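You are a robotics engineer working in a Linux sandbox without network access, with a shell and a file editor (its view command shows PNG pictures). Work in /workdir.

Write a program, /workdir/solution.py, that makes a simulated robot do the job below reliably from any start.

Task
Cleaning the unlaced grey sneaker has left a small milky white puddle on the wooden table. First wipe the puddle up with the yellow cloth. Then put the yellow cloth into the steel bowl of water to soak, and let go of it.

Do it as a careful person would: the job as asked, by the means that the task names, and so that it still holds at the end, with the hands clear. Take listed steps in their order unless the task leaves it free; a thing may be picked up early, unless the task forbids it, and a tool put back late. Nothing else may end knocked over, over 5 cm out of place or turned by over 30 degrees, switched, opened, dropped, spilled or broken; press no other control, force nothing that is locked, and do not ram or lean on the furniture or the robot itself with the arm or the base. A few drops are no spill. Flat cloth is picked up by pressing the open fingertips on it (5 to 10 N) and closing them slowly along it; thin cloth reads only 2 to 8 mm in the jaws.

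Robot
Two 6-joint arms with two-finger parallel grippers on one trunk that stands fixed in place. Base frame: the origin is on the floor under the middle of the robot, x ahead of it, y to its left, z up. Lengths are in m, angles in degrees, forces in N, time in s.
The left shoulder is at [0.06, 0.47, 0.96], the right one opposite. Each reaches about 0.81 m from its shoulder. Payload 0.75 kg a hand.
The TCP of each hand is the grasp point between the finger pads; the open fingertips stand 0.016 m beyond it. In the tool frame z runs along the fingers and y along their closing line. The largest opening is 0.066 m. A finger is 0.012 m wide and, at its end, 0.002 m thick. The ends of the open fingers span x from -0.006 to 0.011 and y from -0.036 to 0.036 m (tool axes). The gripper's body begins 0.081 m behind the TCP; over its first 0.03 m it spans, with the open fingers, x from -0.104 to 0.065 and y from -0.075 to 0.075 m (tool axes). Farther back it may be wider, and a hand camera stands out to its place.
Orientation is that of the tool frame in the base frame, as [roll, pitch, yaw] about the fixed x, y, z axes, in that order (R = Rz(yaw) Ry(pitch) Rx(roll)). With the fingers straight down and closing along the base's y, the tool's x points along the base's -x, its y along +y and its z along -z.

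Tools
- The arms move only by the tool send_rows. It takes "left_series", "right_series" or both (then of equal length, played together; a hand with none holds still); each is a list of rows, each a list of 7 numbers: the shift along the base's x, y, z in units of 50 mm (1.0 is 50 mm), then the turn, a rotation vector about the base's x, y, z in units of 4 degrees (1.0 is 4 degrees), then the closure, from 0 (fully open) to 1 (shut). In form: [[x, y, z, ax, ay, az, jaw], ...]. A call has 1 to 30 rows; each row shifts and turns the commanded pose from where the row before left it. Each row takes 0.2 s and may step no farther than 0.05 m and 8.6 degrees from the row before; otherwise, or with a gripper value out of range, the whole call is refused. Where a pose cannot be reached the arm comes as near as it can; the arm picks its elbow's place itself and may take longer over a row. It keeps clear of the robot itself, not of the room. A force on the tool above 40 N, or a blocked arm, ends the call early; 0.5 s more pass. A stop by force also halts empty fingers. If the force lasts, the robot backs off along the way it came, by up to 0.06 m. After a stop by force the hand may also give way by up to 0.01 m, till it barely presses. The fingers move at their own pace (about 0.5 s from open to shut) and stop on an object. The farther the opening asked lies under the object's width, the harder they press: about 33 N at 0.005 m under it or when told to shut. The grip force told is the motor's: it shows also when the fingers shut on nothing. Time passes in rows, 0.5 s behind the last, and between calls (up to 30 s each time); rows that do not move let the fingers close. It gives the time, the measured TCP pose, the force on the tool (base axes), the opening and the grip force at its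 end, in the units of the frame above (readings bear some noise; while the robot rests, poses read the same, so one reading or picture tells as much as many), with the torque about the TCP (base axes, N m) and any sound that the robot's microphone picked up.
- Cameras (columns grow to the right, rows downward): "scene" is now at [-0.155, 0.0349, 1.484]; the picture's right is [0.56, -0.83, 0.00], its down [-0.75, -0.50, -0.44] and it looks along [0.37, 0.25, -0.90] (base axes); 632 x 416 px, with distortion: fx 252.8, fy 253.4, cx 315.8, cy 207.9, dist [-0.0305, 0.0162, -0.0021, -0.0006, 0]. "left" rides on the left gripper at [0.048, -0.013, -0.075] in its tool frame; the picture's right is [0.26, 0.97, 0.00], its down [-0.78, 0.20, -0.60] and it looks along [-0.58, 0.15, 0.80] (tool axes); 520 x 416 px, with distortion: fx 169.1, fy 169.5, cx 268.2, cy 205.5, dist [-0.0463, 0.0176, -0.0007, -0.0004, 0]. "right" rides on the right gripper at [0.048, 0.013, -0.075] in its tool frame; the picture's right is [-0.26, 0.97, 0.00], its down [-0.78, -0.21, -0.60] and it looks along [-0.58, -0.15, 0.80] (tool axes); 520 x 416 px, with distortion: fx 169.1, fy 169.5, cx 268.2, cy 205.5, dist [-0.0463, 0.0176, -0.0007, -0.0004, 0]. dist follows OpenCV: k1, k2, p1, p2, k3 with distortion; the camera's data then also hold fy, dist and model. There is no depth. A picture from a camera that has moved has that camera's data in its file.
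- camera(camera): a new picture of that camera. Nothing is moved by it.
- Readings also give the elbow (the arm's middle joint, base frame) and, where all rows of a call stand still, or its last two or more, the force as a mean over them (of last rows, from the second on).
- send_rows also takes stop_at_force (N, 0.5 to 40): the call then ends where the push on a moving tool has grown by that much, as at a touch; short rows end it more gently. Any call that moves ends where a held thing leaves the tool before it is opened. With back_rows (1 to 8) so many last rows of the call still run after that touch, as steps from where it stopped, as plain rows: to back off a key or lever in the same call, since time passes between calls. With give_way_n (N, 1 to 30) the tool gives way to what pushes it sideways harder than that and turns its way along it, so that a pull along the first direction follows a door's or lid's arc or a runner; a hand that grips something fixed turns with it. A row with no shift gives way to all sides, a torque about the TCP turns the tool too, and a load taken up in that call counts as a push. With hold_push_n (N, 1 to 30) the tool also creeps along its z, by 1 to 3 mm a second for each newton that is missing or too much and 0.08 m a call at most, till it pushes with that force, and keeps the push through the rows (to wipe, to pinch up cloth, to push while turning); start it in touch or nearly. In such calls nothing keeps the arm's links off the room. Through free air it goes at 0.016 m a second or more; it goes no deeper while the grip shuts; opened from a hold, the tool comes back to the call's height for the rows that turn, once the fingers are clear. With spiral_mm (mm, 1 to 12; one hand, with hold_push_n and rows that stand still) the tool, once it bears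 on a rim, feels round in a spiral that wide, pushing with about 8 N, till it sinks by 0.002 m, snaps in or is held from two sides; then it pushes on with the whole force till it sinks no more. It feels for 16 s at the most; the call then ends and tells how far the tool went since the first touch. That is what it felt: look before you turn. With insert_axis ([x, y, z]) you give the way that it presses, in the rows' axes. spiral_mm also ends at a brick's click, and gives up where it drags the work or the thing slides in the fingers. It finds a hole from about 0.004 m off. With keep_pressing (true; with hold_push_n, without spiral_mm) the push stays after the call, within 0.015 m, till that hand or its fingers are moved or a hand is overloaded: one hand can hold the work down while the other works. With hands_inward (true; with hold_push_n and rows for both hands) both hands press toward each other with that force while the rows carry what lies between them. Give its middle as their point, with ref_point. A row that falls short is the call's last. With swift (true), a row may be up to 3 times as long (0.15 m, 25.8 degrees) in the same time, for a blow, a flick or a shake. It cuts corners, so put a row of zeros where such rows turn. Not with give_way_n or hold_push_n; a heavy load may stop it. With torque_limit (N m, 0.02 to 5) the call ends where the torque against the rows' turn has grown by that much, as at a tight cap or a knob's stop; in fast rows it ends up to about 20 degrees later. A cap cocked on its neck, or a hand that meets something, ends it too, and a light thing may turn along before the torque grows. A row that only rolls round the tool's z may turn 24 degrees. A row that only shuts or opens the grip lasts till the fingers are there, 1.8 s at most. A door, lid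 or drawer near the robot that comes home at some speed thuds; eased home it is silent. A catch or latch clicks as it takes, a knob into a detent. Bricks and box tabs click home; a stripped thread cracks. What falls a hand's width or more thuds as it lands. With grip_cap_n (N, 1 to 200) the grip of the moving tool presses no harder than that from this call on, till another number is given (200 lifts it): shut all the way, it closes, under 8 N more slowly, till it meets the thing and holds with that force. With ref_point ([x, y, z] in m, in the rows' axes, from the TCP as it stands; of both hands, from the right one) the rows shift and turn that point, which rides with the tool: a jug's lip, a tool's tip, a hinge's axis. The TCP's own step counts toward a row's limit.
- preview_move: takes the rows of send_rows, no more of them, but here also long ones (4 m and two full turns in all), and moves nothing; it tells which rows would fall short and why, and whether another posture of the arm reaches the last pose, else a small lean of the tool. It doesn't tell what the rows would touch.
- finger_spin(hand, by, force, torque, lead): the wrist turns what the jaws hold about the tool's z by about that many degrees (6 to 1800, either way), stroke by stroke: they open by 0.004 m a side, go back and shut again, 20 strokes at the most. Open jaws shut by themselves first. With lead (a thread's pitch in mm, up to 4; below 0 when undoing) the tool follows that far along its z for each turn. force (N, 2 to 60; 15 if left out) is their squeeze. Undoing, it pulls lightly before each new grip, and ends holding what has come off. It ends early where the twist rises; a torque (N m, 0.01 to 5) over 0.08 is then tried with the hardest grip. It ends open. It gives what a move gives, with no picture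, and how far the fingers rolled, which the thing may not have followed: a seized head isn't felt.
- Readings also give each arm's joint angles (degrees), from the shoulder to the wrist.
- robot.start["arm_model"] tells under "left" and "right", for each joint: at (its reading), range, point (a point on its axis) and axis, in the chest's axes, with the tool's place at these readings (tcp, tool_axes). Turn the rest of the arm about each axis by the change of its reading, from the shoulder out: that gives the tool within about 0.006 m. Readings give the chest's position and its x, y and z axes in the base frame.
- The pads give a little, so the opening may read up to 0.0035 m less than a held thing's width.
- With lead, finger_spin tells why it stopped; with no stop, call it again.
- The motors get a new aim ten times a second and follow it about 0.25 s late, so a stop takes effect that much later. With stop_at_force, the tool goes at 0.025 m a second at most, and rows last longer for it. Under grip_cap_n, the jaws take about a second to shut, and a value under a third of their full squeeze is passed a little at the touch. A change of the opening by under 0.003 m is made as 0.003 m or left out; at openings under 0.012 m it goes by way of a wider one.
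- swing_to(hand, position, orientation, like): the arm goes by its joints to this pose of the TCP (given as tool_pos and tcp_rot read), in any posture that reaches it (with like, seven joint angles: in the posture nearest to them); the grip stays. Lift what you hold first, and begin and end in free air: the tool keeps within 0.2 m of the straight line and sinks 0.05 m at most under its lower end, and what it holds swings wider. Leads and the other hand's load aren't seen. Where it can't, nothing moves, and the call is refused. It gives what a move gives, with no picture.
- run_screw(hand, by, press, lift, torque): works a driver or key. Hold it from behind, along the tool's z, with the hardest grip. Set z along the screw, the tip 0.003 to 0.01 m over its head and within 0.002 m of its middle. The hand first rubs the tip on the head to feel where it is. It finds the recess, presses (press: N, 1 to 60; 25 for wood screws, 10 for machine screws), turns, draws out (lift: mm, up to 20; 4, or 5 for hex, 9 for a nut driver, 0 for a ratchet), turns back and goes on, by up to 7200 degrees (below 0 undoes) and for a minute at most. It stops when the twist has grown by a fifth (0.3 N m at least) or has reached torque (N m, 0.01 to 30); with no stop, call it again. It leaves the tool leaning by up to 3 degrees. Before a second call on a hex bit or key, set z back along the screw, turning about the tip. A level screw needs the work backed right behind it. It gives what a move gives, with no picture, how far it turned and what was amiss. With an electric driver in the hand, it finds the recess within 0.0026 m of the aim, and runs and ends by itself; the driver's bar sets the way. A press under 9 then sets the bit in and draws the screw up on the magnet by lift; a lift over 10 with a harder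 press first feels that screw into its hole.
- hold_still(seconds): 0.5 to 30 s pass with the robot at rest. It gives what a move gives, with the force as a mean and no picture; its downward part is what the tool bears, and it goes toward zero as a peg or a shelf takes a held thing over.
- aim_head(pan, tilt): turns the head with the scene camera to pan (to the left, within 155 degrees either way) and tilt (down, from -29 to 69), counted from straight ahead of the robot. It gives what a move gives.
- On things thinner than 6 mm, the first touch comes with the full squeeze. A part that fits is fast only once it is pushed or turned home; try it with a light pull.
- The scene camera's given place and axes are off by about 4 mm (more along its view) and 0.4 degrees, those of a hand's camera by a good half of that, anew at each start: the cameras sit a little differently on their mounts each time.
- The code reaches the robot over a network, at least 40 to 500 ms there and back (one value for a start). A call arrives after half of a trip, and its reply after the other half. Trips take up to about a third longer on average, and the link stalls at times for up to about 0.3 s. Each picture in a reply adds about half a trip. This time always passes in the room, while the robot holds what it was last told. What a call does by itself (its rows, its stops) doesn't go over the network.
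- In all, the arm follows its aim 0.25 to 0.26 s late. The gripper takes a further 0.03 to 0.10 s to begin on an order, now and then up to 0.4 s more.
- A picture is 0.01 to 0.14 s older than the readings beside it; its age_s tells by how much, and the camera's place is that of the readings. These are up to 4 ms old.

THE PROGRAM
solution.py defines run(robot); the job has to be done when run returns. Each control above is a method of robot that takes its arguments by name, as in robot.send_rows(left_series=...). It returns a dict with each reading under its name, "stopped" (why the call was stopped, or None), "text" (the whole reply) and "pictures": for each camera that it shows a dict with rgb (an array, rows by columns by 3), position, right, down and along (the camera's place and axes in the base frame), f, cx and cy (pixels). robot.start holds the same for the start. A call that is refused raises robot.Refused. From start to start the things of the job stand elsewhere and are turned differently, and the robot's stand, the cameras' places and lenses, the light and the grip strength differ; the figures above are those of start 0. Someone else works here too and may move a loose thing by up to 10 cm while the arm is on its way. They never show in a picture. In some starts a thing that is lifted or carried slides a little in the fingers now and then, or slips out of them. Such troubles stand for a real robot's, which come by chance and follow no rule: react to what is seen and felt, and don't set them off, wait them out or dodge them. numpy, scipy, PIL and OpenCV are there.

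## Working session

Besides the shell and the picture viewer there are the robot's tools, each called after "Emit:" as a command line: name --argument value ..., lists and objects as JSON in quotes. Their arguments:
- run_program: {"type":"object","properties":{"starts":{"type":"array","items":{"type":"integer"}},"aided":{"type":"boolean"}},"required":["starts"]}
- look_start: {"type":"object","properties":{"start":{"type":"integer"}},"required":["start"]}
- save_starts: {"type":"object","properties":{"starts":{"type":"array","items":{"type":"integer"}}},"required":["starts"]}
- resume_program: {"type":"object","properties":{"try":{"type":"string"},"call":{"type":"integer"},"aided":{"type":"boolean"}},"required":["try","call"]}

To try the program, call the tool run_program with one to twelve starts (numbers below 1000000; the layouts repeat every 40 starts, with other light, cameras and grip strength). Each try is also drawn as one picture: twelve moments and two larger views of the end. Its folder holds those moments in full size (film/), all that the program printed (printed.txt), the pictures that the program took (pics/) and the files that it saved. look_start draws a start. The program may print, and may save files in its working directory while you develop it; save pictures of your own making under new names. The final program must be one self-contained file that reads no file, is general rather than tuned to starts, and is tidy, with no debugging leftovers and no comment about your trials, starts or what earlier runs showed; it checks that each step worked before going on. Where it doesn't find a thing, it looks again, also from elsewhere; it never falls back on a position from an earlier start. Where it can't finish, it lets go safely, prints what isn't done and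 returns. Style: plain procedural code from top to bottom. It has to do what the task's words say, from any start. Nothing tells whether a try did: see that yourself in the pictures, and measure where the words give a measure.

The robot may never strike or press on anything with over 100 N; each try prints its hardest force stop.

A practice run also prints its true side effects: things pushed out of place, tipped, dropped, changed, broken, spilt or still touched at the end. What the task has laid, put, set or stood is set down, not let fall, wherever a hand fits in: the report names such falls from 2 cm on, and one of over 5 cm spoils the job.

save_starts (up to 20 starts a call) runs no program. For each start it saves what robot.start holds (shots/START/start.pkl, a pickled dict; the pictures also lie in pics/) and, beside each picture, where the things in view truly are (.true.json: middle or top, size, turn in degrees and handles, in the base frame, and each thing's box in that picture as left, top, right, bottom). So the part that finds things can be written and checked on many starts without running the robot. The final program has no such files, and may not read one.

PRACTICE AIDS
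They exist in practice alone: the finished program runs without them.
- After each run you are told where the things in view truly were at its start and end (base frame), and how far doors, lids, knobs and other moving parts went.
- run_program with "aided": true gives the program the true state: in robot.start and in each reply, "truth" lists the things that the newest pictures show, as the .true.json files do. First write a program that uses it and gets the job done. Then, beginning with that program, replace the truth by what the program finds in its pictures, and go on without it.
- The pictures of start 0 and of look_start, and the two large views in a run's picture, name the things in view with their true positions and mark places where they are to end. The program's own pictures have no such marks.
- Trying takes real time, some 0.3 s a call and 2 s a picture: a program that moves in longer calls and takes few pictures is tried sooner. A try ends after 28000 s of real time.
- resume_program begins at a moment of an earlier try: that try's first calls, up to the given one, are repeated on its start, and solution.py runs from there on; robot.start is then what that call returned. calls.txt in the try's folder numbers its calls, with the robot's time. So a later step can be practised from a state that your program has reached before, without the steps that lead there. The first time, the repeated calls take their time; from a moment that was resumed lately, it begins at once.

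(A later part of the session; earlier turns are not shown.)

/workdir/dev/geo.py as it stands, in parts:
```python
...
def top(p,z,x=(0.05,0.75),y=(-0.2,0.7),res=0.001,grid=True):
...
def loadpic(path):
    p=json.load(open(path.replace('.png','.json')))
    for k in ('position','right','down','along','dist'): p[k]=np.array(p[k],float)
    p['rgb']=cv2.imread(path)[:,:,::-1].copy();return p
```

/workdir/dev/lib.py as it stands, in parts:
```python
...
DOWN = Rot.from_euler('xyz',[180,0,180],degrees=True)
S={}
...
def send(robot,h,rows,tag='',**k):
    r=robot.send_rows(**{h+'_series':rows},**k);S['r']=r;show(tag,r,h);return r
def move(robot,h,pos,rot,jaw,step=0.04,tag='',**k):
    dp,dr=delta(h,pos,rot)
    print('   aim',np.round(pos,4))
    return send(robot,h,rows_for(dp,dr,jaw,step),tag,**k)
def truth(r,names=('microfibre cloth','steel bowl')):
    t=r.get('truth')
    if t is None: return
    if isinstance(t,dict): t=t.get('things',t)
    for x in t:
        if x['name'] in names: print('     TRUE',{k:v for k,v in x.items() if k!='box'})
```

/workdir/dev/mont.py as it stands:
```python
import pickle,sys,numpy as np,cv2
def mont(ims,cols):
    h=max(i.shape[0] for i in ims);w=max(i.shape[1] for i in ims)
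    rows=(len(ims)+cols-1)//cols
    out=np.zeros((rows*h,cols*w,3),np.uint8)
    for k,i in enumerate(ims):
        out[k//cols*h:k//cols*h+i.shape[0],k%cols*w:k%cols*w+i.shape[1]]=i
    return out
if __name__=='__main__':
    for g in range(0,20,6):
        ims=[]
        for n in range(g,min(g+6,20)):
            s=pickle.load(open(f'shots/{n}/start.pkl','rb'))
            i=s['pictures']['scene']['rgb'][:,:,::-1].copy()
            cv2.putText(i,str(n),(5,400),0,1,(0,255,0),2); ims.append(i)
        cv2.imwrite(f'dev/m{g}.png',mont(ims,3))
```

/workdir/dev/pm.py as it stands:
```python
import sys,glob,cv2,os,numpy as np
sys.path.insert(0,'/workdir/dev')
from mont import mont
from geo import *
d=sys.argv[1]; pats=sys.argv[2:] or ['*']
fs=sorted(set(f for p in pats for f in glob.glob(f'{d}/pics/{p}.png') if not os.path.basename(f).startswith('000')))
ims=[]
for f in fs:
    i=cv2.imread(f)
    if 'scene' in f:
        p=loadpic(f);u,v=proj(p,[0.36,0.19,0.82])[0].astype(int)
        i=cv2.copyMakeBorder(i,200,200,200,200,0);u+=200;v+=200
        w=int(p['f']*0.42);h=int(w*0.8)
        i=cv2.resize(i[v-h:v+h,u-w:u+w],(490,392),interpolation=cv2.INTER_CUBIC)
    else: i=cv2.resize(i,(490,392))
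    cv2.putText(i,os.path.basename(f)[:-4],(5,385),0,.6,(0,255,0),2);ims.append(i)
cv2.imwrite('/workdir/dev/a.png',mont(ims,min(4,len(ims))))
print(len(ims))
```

View /workdir/dev/a.png

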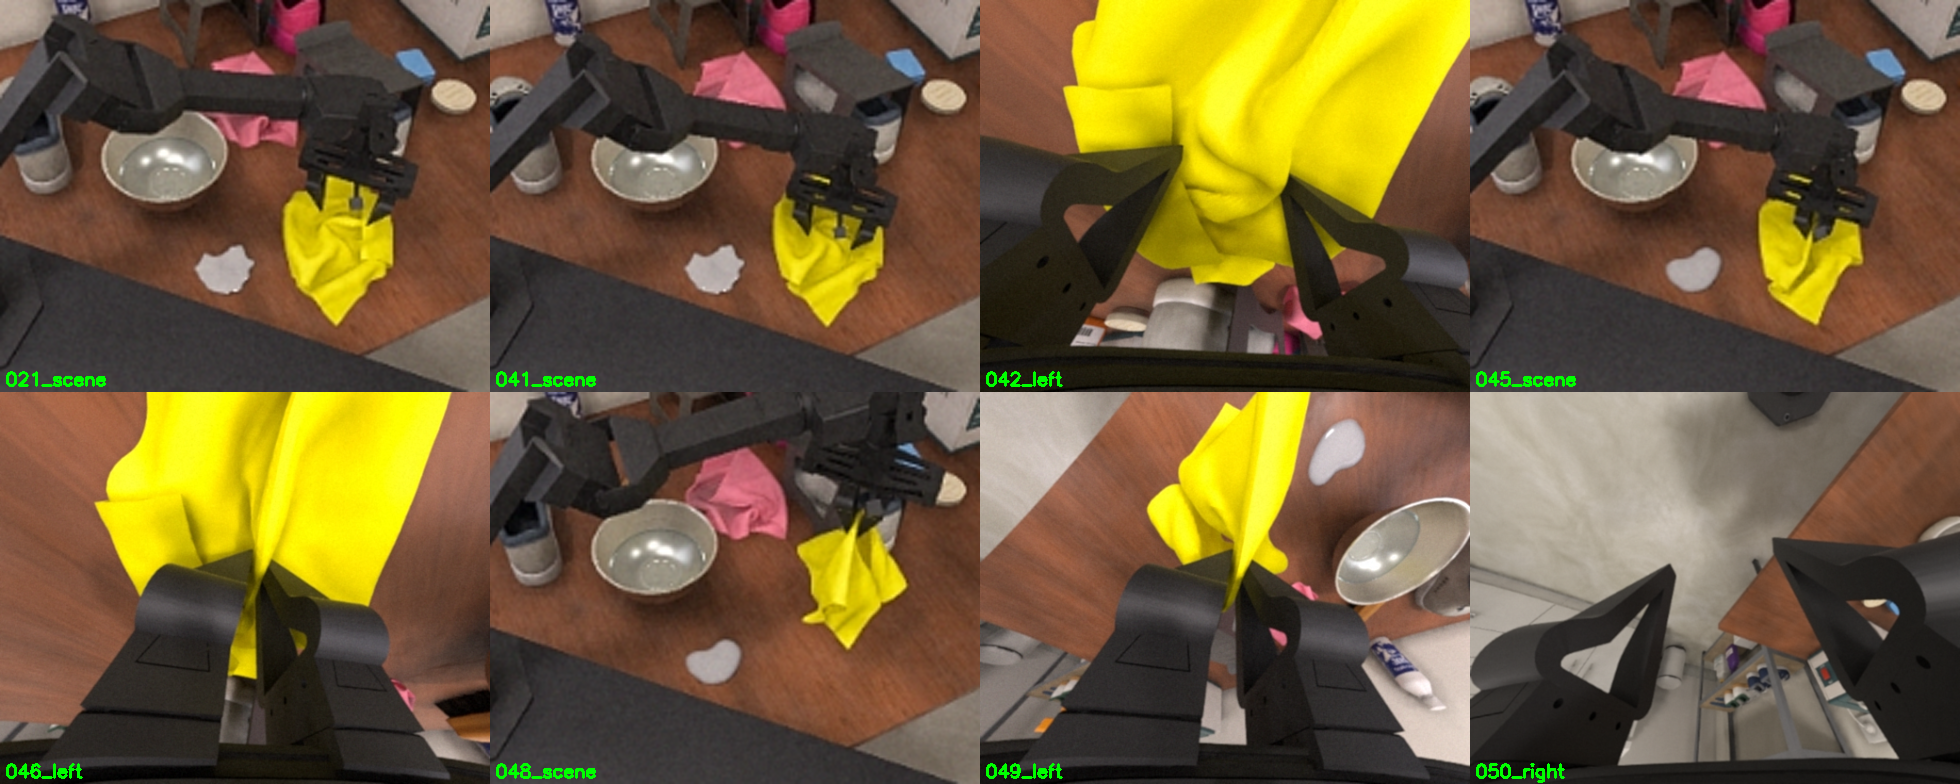

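```bash
cd /workdir && python3 -c "
import sys;sys.path.insert(0,'dev')
from geo import *
p=loadpic('runs/003_start0/pics/048_scene.png')
im=top(p,0.75,grid=False);h=cv2.cvtColor(im,cv2.COLOR_BGR2HSV)
m=((h[...,1]<50)&(h[...,2]>120)).astype(np.uint8)
n,l,st,c=cv2.connectedComponentsWithStats(m)
for i in range(1,n):
    if st[i,4]>1000: print(0.75-c[i,1]*.001,0.7-c[i,0]*.001,st[i], im[l==i].mean(0))
"
cat dev/lib.py > solution.py; cat >> solution.py <<'E'
def pics(robot):
    r=robot.camera(camera='scene');truth(r);robot.camera(camera='left')
def run(robot):
    S['r']=robot.start
    P=np.array([0.272,0.19])
    r=move(robot,'left',[*P,0.95],DOWN,1,tag='over',step=0.03)
    r=move(robot,'left',[*P,0.82],DOWN,1,tag='down',step=0.02)
    pics(robot)
    r=move(robot,'left',[*P,0.95],DOWN,1,tag='up',step=0.03)
    r=move(robot,'left',[0.36,0.10,0.96],DOWN,1,tag='away',step=0.03)
    pics(robot)
    r=move(robot,'left',[*P,0.95],DOWN,1,tag='over',step=0.03)
    r=move(robot,'left',[*P,0.775],DOWN,1,tag='down',step=0.02)
    pics(robot)
    a=np.linspace(0,4*np.pi,29);rad=np.minimum(a/np.pi,1)*0.028
    pts=np.c_[rad*np.cos(a),rad*np.sin(a)];d=np.diff(pts,axis=0)/0.05
    r=send(robot,'left',[[x,y,0,0,0,0,1] for x,y in d.tolist()],'wipe',hold_push_n=3);print(r['text'])
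    pics(robot)
    r=move(robot,'left',[*P,0.95],DOWN,1,tag='up',step=0.03)
    r=move(robot,'left',[0.36,0.10,0.96],DOWN,1,tag='away',step=0.03)
    pics(robot)
E
```

```text
0.6958829643018527 0.143961590600994 [ 520   31   68   58 2213] [115.01852689 120.82467239 132.41482151]
0.639179104477612 0.0013089552238805258 [ 681   74   30   82 1340] [129.0141791  140.35       151.88731343]
0.42764173182401677 0.3532022989847123 [  269   238   160   159 17138] [135.50040845 148.59511028 154.31934882]
0.34202717641639796 0.5587535697835099 [  95  371   94   71 2171] [115.33763243 123.5453708  136.87333026]
0.28975183408577876 -0.16498744356659145 [ 795  379  105  159 7088] [106.94074492 118.64588036 130.17099323]
0.2756734902763562 0.19258495394063457 [ 467  433   73   78 3908] [157.42732856 159.98413511 171.40890481]
```

Emit:
resume_program --try "003_start0" --call 44 --aided true

```text
start 0: the program ran to its end; ended at 72 s after 19 calls; force stops 0; side effects: yellow cloth is still touched; picture: runs/004_start0/film.png
truly, at the start (base frame, m): microfibre cloth middle [0.388, 0.047, 0.768], its own corners [[0.248, 0.012, 0.753], [0.348, 0.005, 0.778], [0.493, 0.097, 0.764], [0.365, 0.119, 0.752]], 45% lying open; steel bowl middle [0.393, 0.331, 0.793], turned -39.0 degrees; unlaced sneaker middle [0.41, 0.594, 0.814], turned 45.0 degrees; horsehair brush middle [0.543, 0.444, 0.771], turned 1.0 degrees; shoelace middle [0.183, 0.656, 0.752]; wooden block brush middle [0.343, 0.757, 0.772], turned 43.0 degrees; bottle cap middle [0.686, 0.659, 0.931], turned -57.0 degrees; microfibre cloth middle [0.613, 0.264, 0.762], its own corners [[0.603, 0.178, 0.757], [0.578, 0.317, 0.768], [0.679, 0.362, 0.752], [0.534, 0.31, 0.768]], 44%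 lying open
truly, at the end (base frame, m): microfibre cloth middle [0.351, 0.094, 0.906], its own corners [[0.275, 0.084, 0.84], [0.388, 0.11, 0.811], [0.391, 0.084, 0.852], [0.271, 0.109, 0.843]], 20% lying open; steel bowl middle [0.393, 0.331, 0.793], turned -39.0 degrees; shoe stacker middle [0.662, 0.104, 0.824], turned -47.0 degrees; laced sneaker middle [0.654, 0.098, 0.805], turned 51.0 degrees; microfibre cloth middle [0.613, 0.264, 0.762], its own corners [[0.603, 0.178, 0.757], [0.578, 0.317, 0.768], [0.679, 0.362, 0.752], [0.534, 0.31, 0.768]], 44% lying open; horsehair brush middle [0.543, 0.444, 0.771], turned 1.0 degrees
: 0.0031
left_grip_force: 33.1
left_joint angles: [50.5, 25.6, 0.0, 116.4, 0.4, 35.9, 50.1]
left_elbow: [0.1771, 0.329, 1.205]
right_tool_pos: [0.3956, -0.4706, 1.0358]
right_tcp_rot: [-180.0, -0.4, 179.9]
right_wrist_force: [1.0, 0.4, -0.1]
right_wrist_torque: [0.01, -0.01, -0.03]
right_gripper_width: 0.066
right_grip_force: 0.0
right_joint angles: [-0.1, -4.0, 0.0, 99.3, 0.0, 85.1, -0.1]
right_elbow: [0.0989, -0.4699, 1.2629]
left joints allow a turn about the tool's z of: [220.0, -120.0]
chest position: [-0.0, -0.0001, 0.9601]
chest axes: [[1.0, 0.0, 0.0002], [0.0, 1.0, 0.0001], [-0.0002, -0.0001, 1.0]]
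head pan, tilt: [20.0, 54.9]
     TRUE {'name': 'microfibre cloth', 'centre': [0.301, 0.17, 0.766], 'corners': [[0.35, 0.24, 0.757], [0.217, 0.252, 0.766], [0.232, 0.061, 0.758], [0.374, 0.103, 0.757]], 'top_z': 0.802, 'own_corners': [[0.232, 0.061, 0.758], [0.338, 0.163, 0.752], [0.378, 0.146, 0.768], [0.227, 0.224, 0.752]], 'lies_open': 0.45}
     TRUE {'name': 'steel bowl', 'centre': [0.393, 0.331, 0.793], 'size': [0.184, 0.181, 0.087], 'yaw': -39.0, 'tilt': 0, 'foot_top_z': [0.75, 0.837]}
     TRUE {'name': 'microfibre cloth', 'centre': [0.613, 0.264, 0.762], 'corners': [[0.747, 0.315, 0.76], [0.68, 0.37, 0.762], [0.506, 0.263, 0.773], [0.545, 0.162, 0.755]], 'top_z': 0.789, 'own_corners': [[0.603, 0.178, 0.757], [0.578, 0.317, 0.768], [0.679, 0.362, 0.752], [0.534, 0.31, 0.768]], 'lies_open': 0.44}
   aim [0.272 0.19  0.95 ]
up           t=69.1 p=[0.2747, 0.1981, 0.9343] r=[178.2, -1.5, -179.6] F=[-0.1, -0.7, -8.6] w=0.0031 g=33.2 stop=None
   aim [0.36 0.1  0.96]
away         t=70.9 p=[0.3557, 0.0984, 0.968] r=[-179.0, 0.7, 179.9] F=[-10.7, 12.8, -4.3] w=0.0031 g=33.3 stop=None
     TRUE {'name': 'microfibre cloth', 'centre': [0.35, 0.093, 0.906], 'corners': [[0.419, 0.144, 0.877], [0.252, 0.109, 0.931], [0.253, 0.081, 0.937], [0.403, 0.042, 0.853]], 'top_z': 0.988, 'own_corners': [[0.271, 0.076, 0.843], [0.386, 0.11, 0.811], [0.389, 0.084, 0.851], [0.27, 0.105, 0.843]], 'lies_open': 0.2}
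     TRUE {'name': 'steel bowl', 'centre': [0.393, 0.331, 0.793], 'size': [0.184, 0.181, 0.087], 'yaw': -39.0, 'tilt': 0, 'foot_top_z': [0.75, 0.837]}
     TRUE {'name': 'microfibre cloth', 'centre': [0.613, 0.264, 0.762], 'corners': [[0.747, 0.315, 0.76], [0.68, 0.37, 0.762], [0.506, 0.263, 0.773], [0.545, 0.162, 0.755]], 'top_z': 0.789, 'own_corners': [[0.603, 0.178, 0.757], [0.578, 0.317, 0.768], [0.679, 0.362, 0.752], [0.534, 0.31, 0.768]], 'lies_open': 0.44}
```

```bash
cd /workdir; grep -v '^right_\|^chest\|TRUE\|^left_' runs/004_start0/printed.txt | cut -c1-300;python3 dev/pm.py runs/004_start0
```

```text
   aim [0.272 0.19  0.95 ]
over         t=47.6 p=[0.2733, 0.1915, 0.9576] r=[-180.0, -0.2, -180.0] F=[8.6, -11.3, 0.4] w=0.0034 g=33.1 stop=None
   aim [0.272 0.19  0.82 ]
down         t=49.8 p=[0.2704, 0.1916, 0.8317] r=[-178.7, 0.9, 179.9] F=[2.5, -2.2, 6.5] w=0.0034 g=32.7 stop=None
   aim [0.272 0.19  0.95 ]
up           t=52.1 p=[0.2716, 0.1909, 0.9334] r=[178.6, -0.9, -179.7] F=[0.8, -1.1, -9.4] w=0.0034 g=33.3 stop=None
   aim [0.36 0.1  0.96]
away         t=53.9 p=[0.3598, 0.0996, 0.9696] r=[-179.0, 1.0, 179.8] F=[-10.6, 11.9, -4.4] w=0.0031 g=32.8 stop=None
   aim [0.272 0.19  0.95 ]
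over         t=56.5 p=[0.2748, 0.1912, 0.9454] r=[179.0, -0.8, 180.0] F=[10.0, -10.6, 1.2] w=0.0031 g=33.3 stop=None
   aim [0.272 0.19  0.775]
down         t=59.0 p=[0.2721, 0.187, 0.7878] r=[-178.6, 1.1, -179.7] F=[2.5, -1.9, 6.5] w=0.0031 g=32.9 stop=None
wipe         t=66.2 p=[0.2985, 0.1801, 0.769] r=[-178.2, 1.2, -180.0] F=[5.4, -11.9, 8.8] w=0.0031 g=33.1 stop=None
t: 66.2
left joints allow a turn about the tool's z of: [220.0, -120.0]
head pan, tilt: [20.0, 54.9]
   aim [0.272 0.19  0.95 ]
up           t=69.1 p=[0.2747, 0.1981, 0.9343] r=[178.2, -1.5, -179.6] F=[-0.1, -0.7, -8.6] w=0.0031 g=33.2 stop=None
   aim [0.36 0.1  0.96]
away         t=70.9 p=[0.3557, 0.0984, 0.968] r=[-179.0, 0.7, 179.9] F=[-10.7, 12.8, -4.3] w=0.0031 g=33.3 stop=None
11
```

View /workdir/dev/a.png

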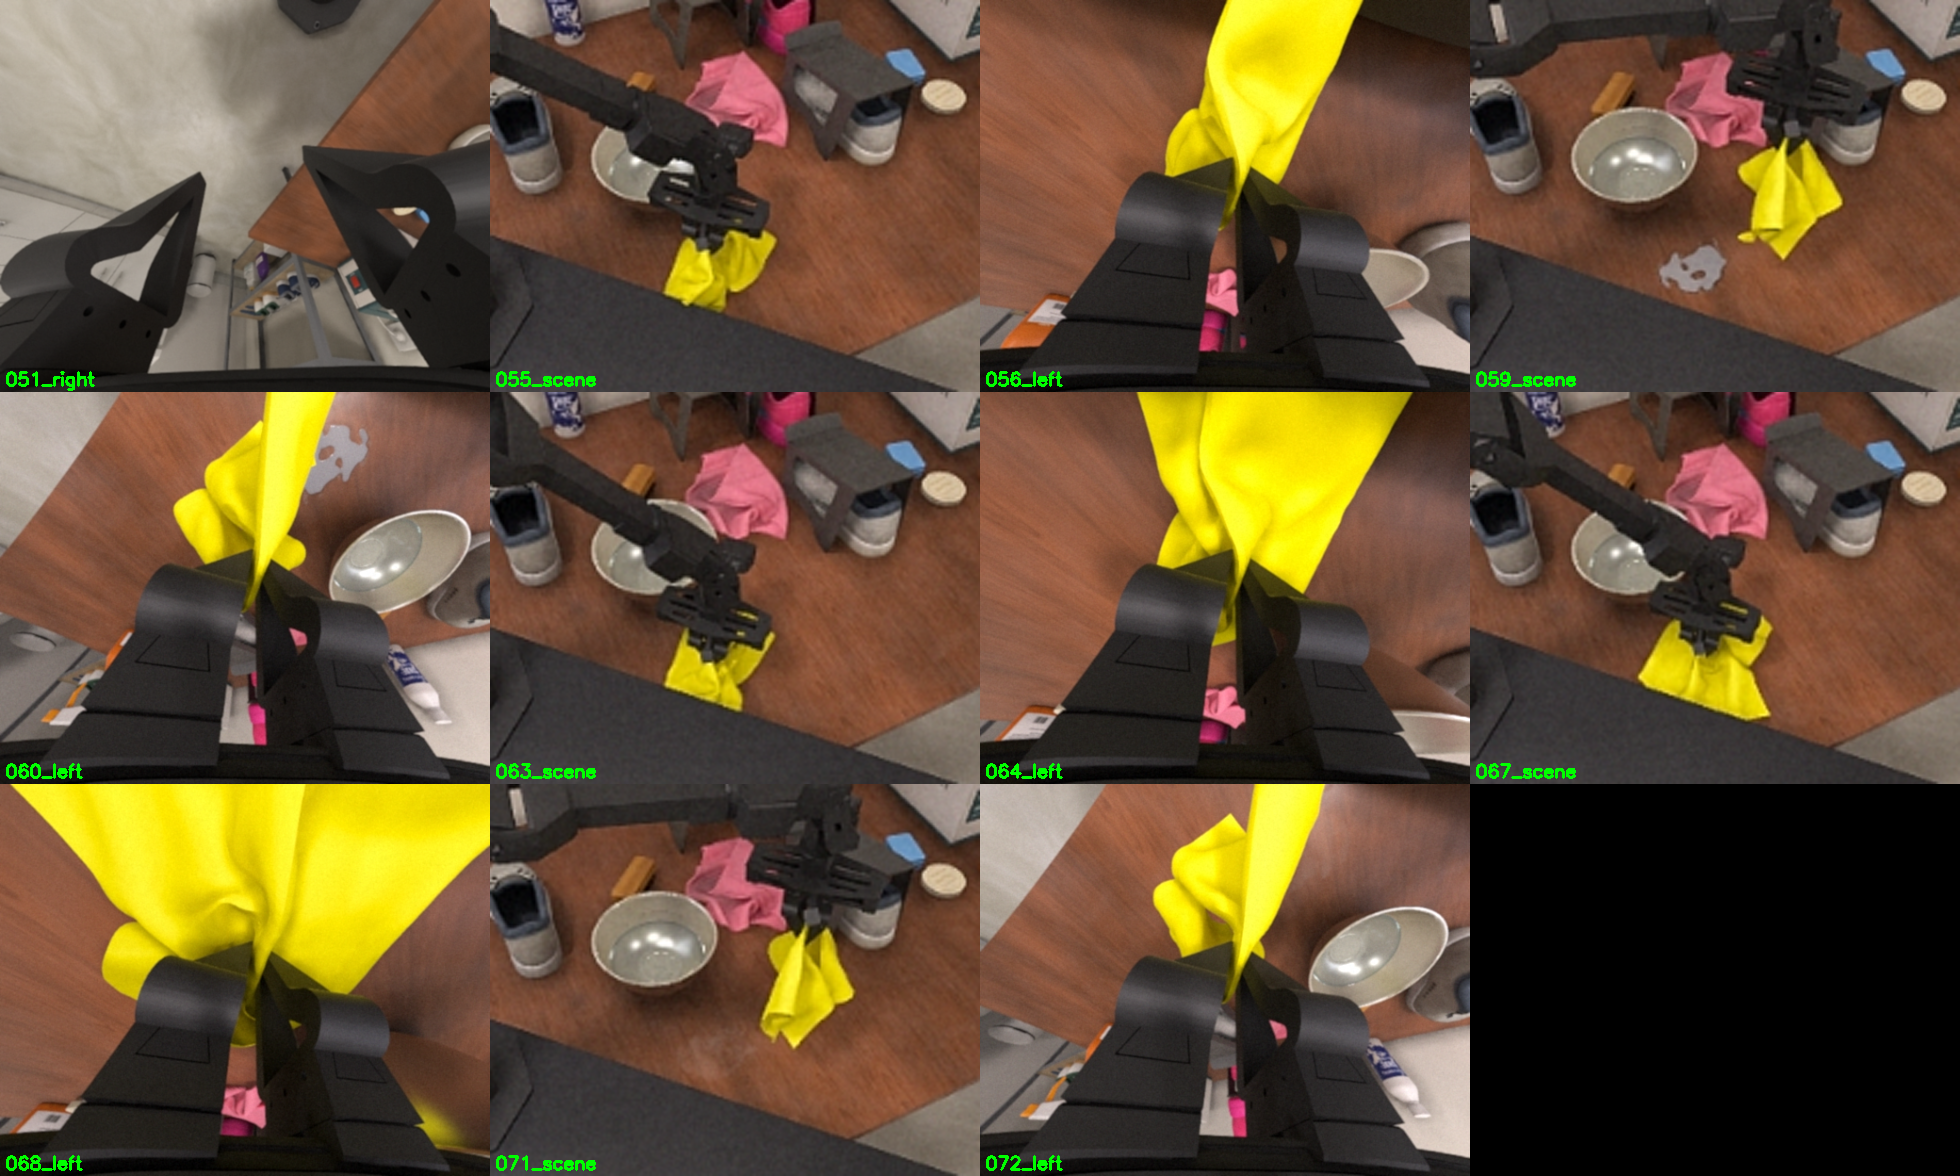

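```bash
cd /workdir && cat > dev/res.py <<'E'
import sys,glob,os
sys.path.insert(0,'/workdir/dev')
from geo import *
from mont import mont
cx,cy=map(float,sys.argv[1:3])
ims=[]
for f in sys.argv[3:]:
    p=loadpic(f)
    im=top(p,0.75,x=(cx-.12,cx+.12),y=(cy-.12,cy+.12),res=0.0005,grid=False)
    cv2.putText(im,f.split('/')[-3][:3]+' '+os.path.basename(f)[:-4],(5,470),0,.6,(0,255,0),2);ims.append(im)
cv2.imwrite('/workdir/dev/b.png',mont(ims,min(4,len(ims))))
E
python3 dev/res.py 0.275 0.19 runs/003_start0/pics/048_scene.png runs/004_start0/pics/{059_scene,071_scene,072_left}.png
cat dev/lib.py > solution.py; cat >> solution.py <<'E'
def pics(robot):
    r=robot.camera(camera='scene');truth(r);robot.camera(camera='left')
def run(robot):
    S['r']=robot.start
    P=np.array([0.272,0.19])
    r=move(robot,'left',[*P,0.95],DOWN,1,tag='over',step=0.03)
    r=move(robot,'left',[*P,0.765],DOWN,1,tag='down',step=0.02)
    a=np.linspace(0,8*np.pi,59);rad=np.minimum(a/np.pi/4,1)*0.035
    pts=np.c_[rad*np.cos(a),rad*np.sin(a)];d=np.diff(pts,axis=0)/0.05
    rows=[[x,y,0,0,0,0,1] for x,y in d.tolist()]
    r=send(robot,'left',rows[:29],'wipe',hold_push_n=3)
    r=send(robot,'left',rows[29:],'wipe',hold_push_n=3)
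    r=move(robot,'left',[*P,0.95],DOWN,1,tag='up',step=0.03)
    r=move(robot,'left',[0.36,0.14,1.03],DOWN,1,tag='away',step=0.03)
    pics(robot)
    r=move(robot,'left',[0.40,0.331,1.04],DOWN,1,tag='bowl',step=0.03)
    r=move(robot,'left',[0.40,0.331,1.0],DOWN,1,tag='bowl',step=0.03)
    pics(robot)
    r=move(robot,'left',[0.40,0.331,0.9],DOWN,1,tag='bowl',step=0.015)
    pics(robot)
    r=move(robot,'left',[0.40,0.331,0.82],DOWN,1,tag='bowl',step=0.015)
    pics(robot)
    r=send(robot,'left',[[0,0,0,0,0,0,j] for j in (.8,.6,.4,.4)],'open')
    r=move(robot,'left',[0.40,0.331,1.05],DOWN,.4,tag='up',step=0.025)
    pics(robot)
E
```

```text
(no output)
```

View /workdir/dev/b.png

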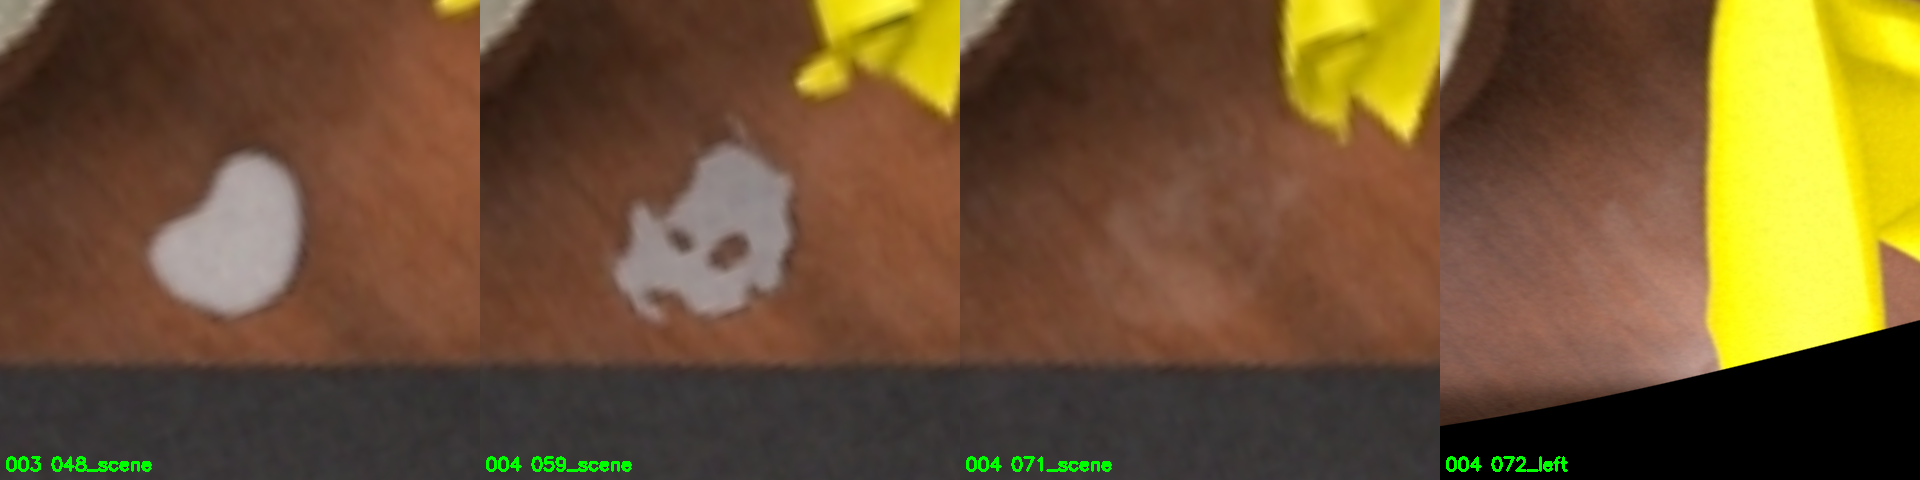

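```bash
cd /workdir && tail -3 runs/004_start0/calls.txt
```

```text
61 70.9 s send_rows
62 71.1 s camera
63 71.5 s camera
```

Emit:
resume_program --try "004_start0" --call 63 --aided true

```text
start 0: the program ran to its end; ended at 110 s after 22 calls; force stops 0; side effects: none; picture: runs/005_start0/film.png
truly, at the start (base frame, m): microfibre cloth middle [0.388, 0.047, 0.768], its own corners [[0.248, 0.012, 0.753], [0.348, 0.005, 0.778], [0.493, 0.097, 0.764], [0.365, 0.119, 0.752]], 45% lying open; steel bowl middle [0.393, 0.331, 0.793], turned -39.0 degrees; unlaced sneaker middle [0.41, 0.594, 0.814], turned 45.0 degrees; horsehair brush middle [0.543, 0.444, 0.771], turned 1.0 degrees; shoelace middle [0.183, 0.656, 0.752]; wooden block brush middle [0.343, 0.757, 0.772], turned 43.0 degrees; bottle cap middle [0.686, 0.659, 0.931], turned -57.0 degrees; microfibre cloth middle [0.613, 0.264, 0.762], its own corners [[0.603, 0.178, 0.757], [0.578, 0.317, 0.768], [0.679, 0.362, 0.752], [0.534, 0.31, 0.768]], 44% lying open
truly, at the end (base frame, m): microfibre cloth middle [0.397, 0.329, 0.795], its own corners [[0.331, 0.315, 0.784], [0.429, 0.345, 0.757], [0.427, 0.32, 0.781], [0.326, 0.335, 0.785]], 19% lying open; steel bowl middle [0.393, 0.331, 0.793], turned -39.0 degrees; horsehair brush middle [0.543, 0.444, 0.771], turned 1.0 degrees; microfibre cloth middle [0.613, 0.264, 0.762], its own corners [[0.603, 0.178, 0.757], [0.578, 0.317, 0.768], [0.679, 0.362, 0.752], [0.534, 0.31, 0.768]], 44% lying open; unlaced sneaker middle [0.41, 0.594, 0.814], turned 45.0 degrees; shoe stacker middle [0.662, 0.104, 0.824], turned -47.0 degrees; laced sneaker middle [0.654, 0.098, 0.805], turned 51.0 degrees; shoe stacker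 middle [0.789, 0.426, 0.824], turned -44.0 degrees; bottle cap middle [0.686, 0.659, 0.931], turned -57.0 degrees
2, 0.322, 0.797], [0.321, 0.344, 0.799]], 'lies_open': 0.2}
     TRUE {'name': 'steel bowl', 'centre': [0.393, 0.331, 0.793], 'size': [0.184, 0.181, 0.087], 'yaw': -39.0, 'tilt': 0, 'foot_top_z': [0.75, 0.837]}
     TRUE {'name': 'microfibre cloth', 'centre': [0.613, 0.264, 0.762], 'corners': [[0.747, 0.315, 0.76], [0.68, 0.37, 0.762], [0.506, 0.263, 0.773], [0.545, 0.162, 0.755]], 'top_z': 0.789, 'own_corners': [[0.603, 0.178, 0.757], [0.578, 0.317, 0.768], [0.679, 0.362, 0.752], [0.534, 0.31, 0.768]], 'lies_open': 0.44}
   aim [0.4   0.331 0.82 ]
bowl         t=103.0 p=[0.4005, 0.3306, 0.8189] r=[-180.0, 0.2, -180.0] F=[1.9, -0.5, 6.4] w=0.0031 g=33.2 stop=None
     TRUE {'name': 'microfibre cloth', 'centre': [0.397, 0.329, 0.794], 'corners': [[0.444, 0.388, 0.806], [0.333, 0.384, 0.813], [0.35, 0.288, 0.777], [0.465, 0.309, 0.804]], 'top_z': 0.84, 'own_corners': [[0.331, 0.315, 0.784], [0.429, 0.345, 0.757], [0.427, 0.32, 0.78], [0.326, 0.335, 0.785]], 'lies_open': 0.19}
     TRUE {'name': 'steel bowl', 'centre': [0.393, 0.331, 0.793], 'size': [0.184, 0.181, 0.087], 'yaw': -39.0, 'tilt': 0, 'foot_top_z': [0.75, 0.837]}
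     TRUE {'name': 'microfibre cloth', 'centre': [0.613, 0.264, 0.762], 'corners': [[0.747, 0.315, 0.76], [0.68, 0.37, 0.762], [0.506, 0.263, 0.773], [0.545, 0.162, 0.755]], 'top_z': 0.789, 'own_corners': [[0.603, 0.178, 0.757], [0.578, 0.317, 0.768], [0.679, 0.362, 0.752], [0.534, 0.31, 0.768]], 'lies_open': 0.44}
open         t=106.0 p=[0.4001, 0.3309, 0.8184] r=[179.9, 0.2, -180.0] F=[1.9, -0.6, 0.1] w=0.0391 g=0.2 stop=None
   aim [0.4   0.331 1.05 ]
up           t=108.8 p=[0.402, 0.3291, 1.0349] r=[179.0, -1.7, -179.8] F=[1.0, 0.3, -7.8] w=0.0391 g=0.1 stop=None
     TRUE {'name': 'microfibre cloth', 'centre': [0.397, 0.329, 0.795], 'corners': [[0.444, 0.388, 0.806], [0.333, 0.384, 0.813], [0.35, 0.288, 0.777], [0.446, 0.288, 0.79]], 'top_z': 0.846, 'own_corners': [[0.331, 0.315, 0.784], [0.429, 0.345, 0.757], [0.427, 0.32, 0.781], [0.326, 0.335, 0.785]], 'lies_open': 0.19}
     TRUE {'name': 'steel bowl', 'centre': [0.393, 0.331, 0.793], 'size': [0.184, 0.181, 0.087], 'yaw': -39.0, 'tilt': 0, 'foot_top_z': [0.75, 0.837]}
     TRUE {'name': 'microfibre cloth', 'centre': [0.613, 0.264, 0.762], 'corners': [[0.747, 0.315, 0.76], [0.68, 0.37, 0.762], [0.506, 0.263, 0.773], [0.545, 0.162, 0.755]], 'top_z': 0.789, 'own_corners': [[0.603, 0.178, 0.757], [0.578, 0.317, 0.768], [0.679, 0.362, 0.752], [0.534, 0.31, 0.768]], 'lies_open': 0.44}
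```

```bash
cd /workdir; grep -v "^right_\|^chest\|steel\|0.613, 0.264\|^left_" runs/005_start0/printed.txt | cut -c1-330;python3 dev/pm.py runs/005_start0; ls runs/005_start0/pics/*scene.png; python3 dev/res.py 0.275 0.19 runs/004_start0/pics/071_scene.png $(ls runs/005_start0/pics/*scene.png | grep -v 000_ | head -3)
```

```text
   aim [0.272 0.19  0.95 ]
over         t=73.4 p=[0.2755, 0.1905, 0.9465] r=[179.1, -0.6, 179.9] F=[10.0, -10.8, -0.1] w=0.0031 g=33.1 stop=None
   aim [0.272 0.19  0.765]
down         t=76.2 p=[0.2715, 0.1892, 0.7782] r=[-178.7, 1.1, 179.9] F=[2.5, -2.9, 8.6] w=0.0031 g=32.7 stop=None
wipe         t=82.7 p=[0.303, 0.1831, 0.7743] r=[-178.4, 1.1, 179.7] F=[4.8, -12.4, 7.6] w=0.0031 g=33.1 stop=None
wipe         t=89.3 p=[0.3034, 0.1826, 0.7741] r=[-178.3, 1.2, 179.8] F=[4.2, -13.7, 7.0] w=0.0031 g=32.7 stop=None
   aim [0.272 0.19  0.95 ]
up           t=91.3 p=[0.2719, 0.1989, 0.9361] r=[178.2, -1.2, -180.0] F=[1.4, 0.0, -8.5] w=0.0031 g=33.0 stop=None
   aim [0.36 0.14 1.03]
away         t=93.0 p=[0.361, 0.1395, 1.0398] r=[-179.0, 1.1, 180.0] F=[-11.1, 10.9, -6.8] w=0.0031 g=33.1 stop=None
     TRUE {'name': 'microfibre cloth', 'centre': [0.357, 0.133, 0.978], 'corners': [[0.419, 0.188, 0.946], [0.27, 0.167, 0.967], [0.26, 0.118, 1.01], [0.413, 0.079, 0.932]], 'top_z': 1.06, 'own_corners': [[0.285, 0.111, 0.914], [0.401, 0.147, 0.882], [0.393, 0.125, 0.924], [0.275, 0.156, 0.913]], 'lies_open': 0.21}
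   aim [0.4   0.331 1.04 ]
bowl         t=96.0 p=[0.4014, 0.3262, 1.0314] r=[179.8, -1.6, -179.9] F=[14.8, -6.1, 2.7] w=0.0031 g=33.4 stop=None
   aim [0.4   0.331 1.   ]
bowl         t=97.1 p=[0.3997, 0.3318, 1.0008] r=[-179.8, -0.4, -179.9] F=[14.7, -6.7, 2.9] w=0.0031 g=32.4 stop=None
     TRUE {'name': 'microfibre cloth', 'centre': [0.394, 0.325, 0.938], 'corners': [[0.457, 0.377, 0.903], [0.308, 0.364, 0.923], [0.297, 0.31, 0.971], [0.451, 0.267, 0.894]], 'top_z': 1.02, 'own_corners': [[0.32, 0.299, 0.877], [0.438, 0.335, 0.84], [0.431, 0.314, 0.883], [0.31, 0.353, 0.875]], 'lies_open': 0.21}
   aim [0.4   0.331 0.9  ]
bowl         t=100.1 p=[0.3994, 0.3337, 0.9133] r=[-179.3, 1.8, -180.0] F=[2.2, -0.2, 6.0] w=0.0031 g=32.9 stop=None
     TRUE {'name': 'microfibre cloth', 'centre': [0.395, 0.33, 0.85], 'corners': [[0.454, 0.385, 0.819], [0.32, 0.373, 0.834], [0.298, 0.324, 0.876], [0.446, 0.277, 0.803]], 'top_z': 0.933, 'own_corners': [[0.33, 0.314, 0.783], [0.432, 0.345, 0.758], [0.432, 0.322, 0.797], [0.321, 0.344, 0.799]], 'lies_open': 0.2}
   aim [0.4   0.331 0.82 ]
bowl         t=103.0 p=[0.4005, 0.3306, 0.8189] r=[-180.0, 0.2, -180.0] F=[1.9, -0.5, 6.4] w=0.0031 g=33.2 stop=None
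     TRUE {'name': 'microfibre cloth', 'centre': [0.397, 0.329, 0.794], 'corners': [[0.444, 0.388, 0.806], [0.333, 0.384, 0.813], [0.35, 0.288, 0.777], [0.465, 0.309, 0.804]], 'top_z': 0.84, 'own_corners': [[0.331, 0.315, 0.784], [0.429, 0.345, 0.757], [0.427, 0.32, 0.78], [0.326, 0.335, 0.785]], 'lies_open': 0.19}
open         t=106.0 p=[0.4001, 0.3309, 0.8184] r=[179.9, 0.2, -180.0] F=[1.9, -0.6, 0.1] w=0.0391 g=0.2 stop=None
   aim [0.4   0.331 1.05 ]
up           t=108.8 p=[0.402, 0.3291, 1.0349] r=[179.0, -1.7, -179.8] F=[1.0, 0.3, -7.8] w=0.0391 g=0.1 stop=None
     TRUE {'name': 'microfibre cloth', 'centre': [0.397, 0.329, 0.795], 'corners': [[0.444, 0.388, 0.806], [0.333, 0.384, 0.813], [0.35, 0.288, 0.777], [0.446, 0.288, 0.79]], 'top_z': 0.846, 'own_corners': [[0.331, 0.315, 0.784], [0.429, 0.345, 0.757], [0.427, 0.32, 0.781], [0.326, 0.335, 0.785]], 'lies_open': 0.19}
11
runs/005_start0/pics/085_scene.png
runs/005_start0/pics/089_scene.png
runs/005_start0/pics/092_scene.png
runs/005_start0/pics/095_scene.png
runs/005_start0/pics/100_scene.png
```

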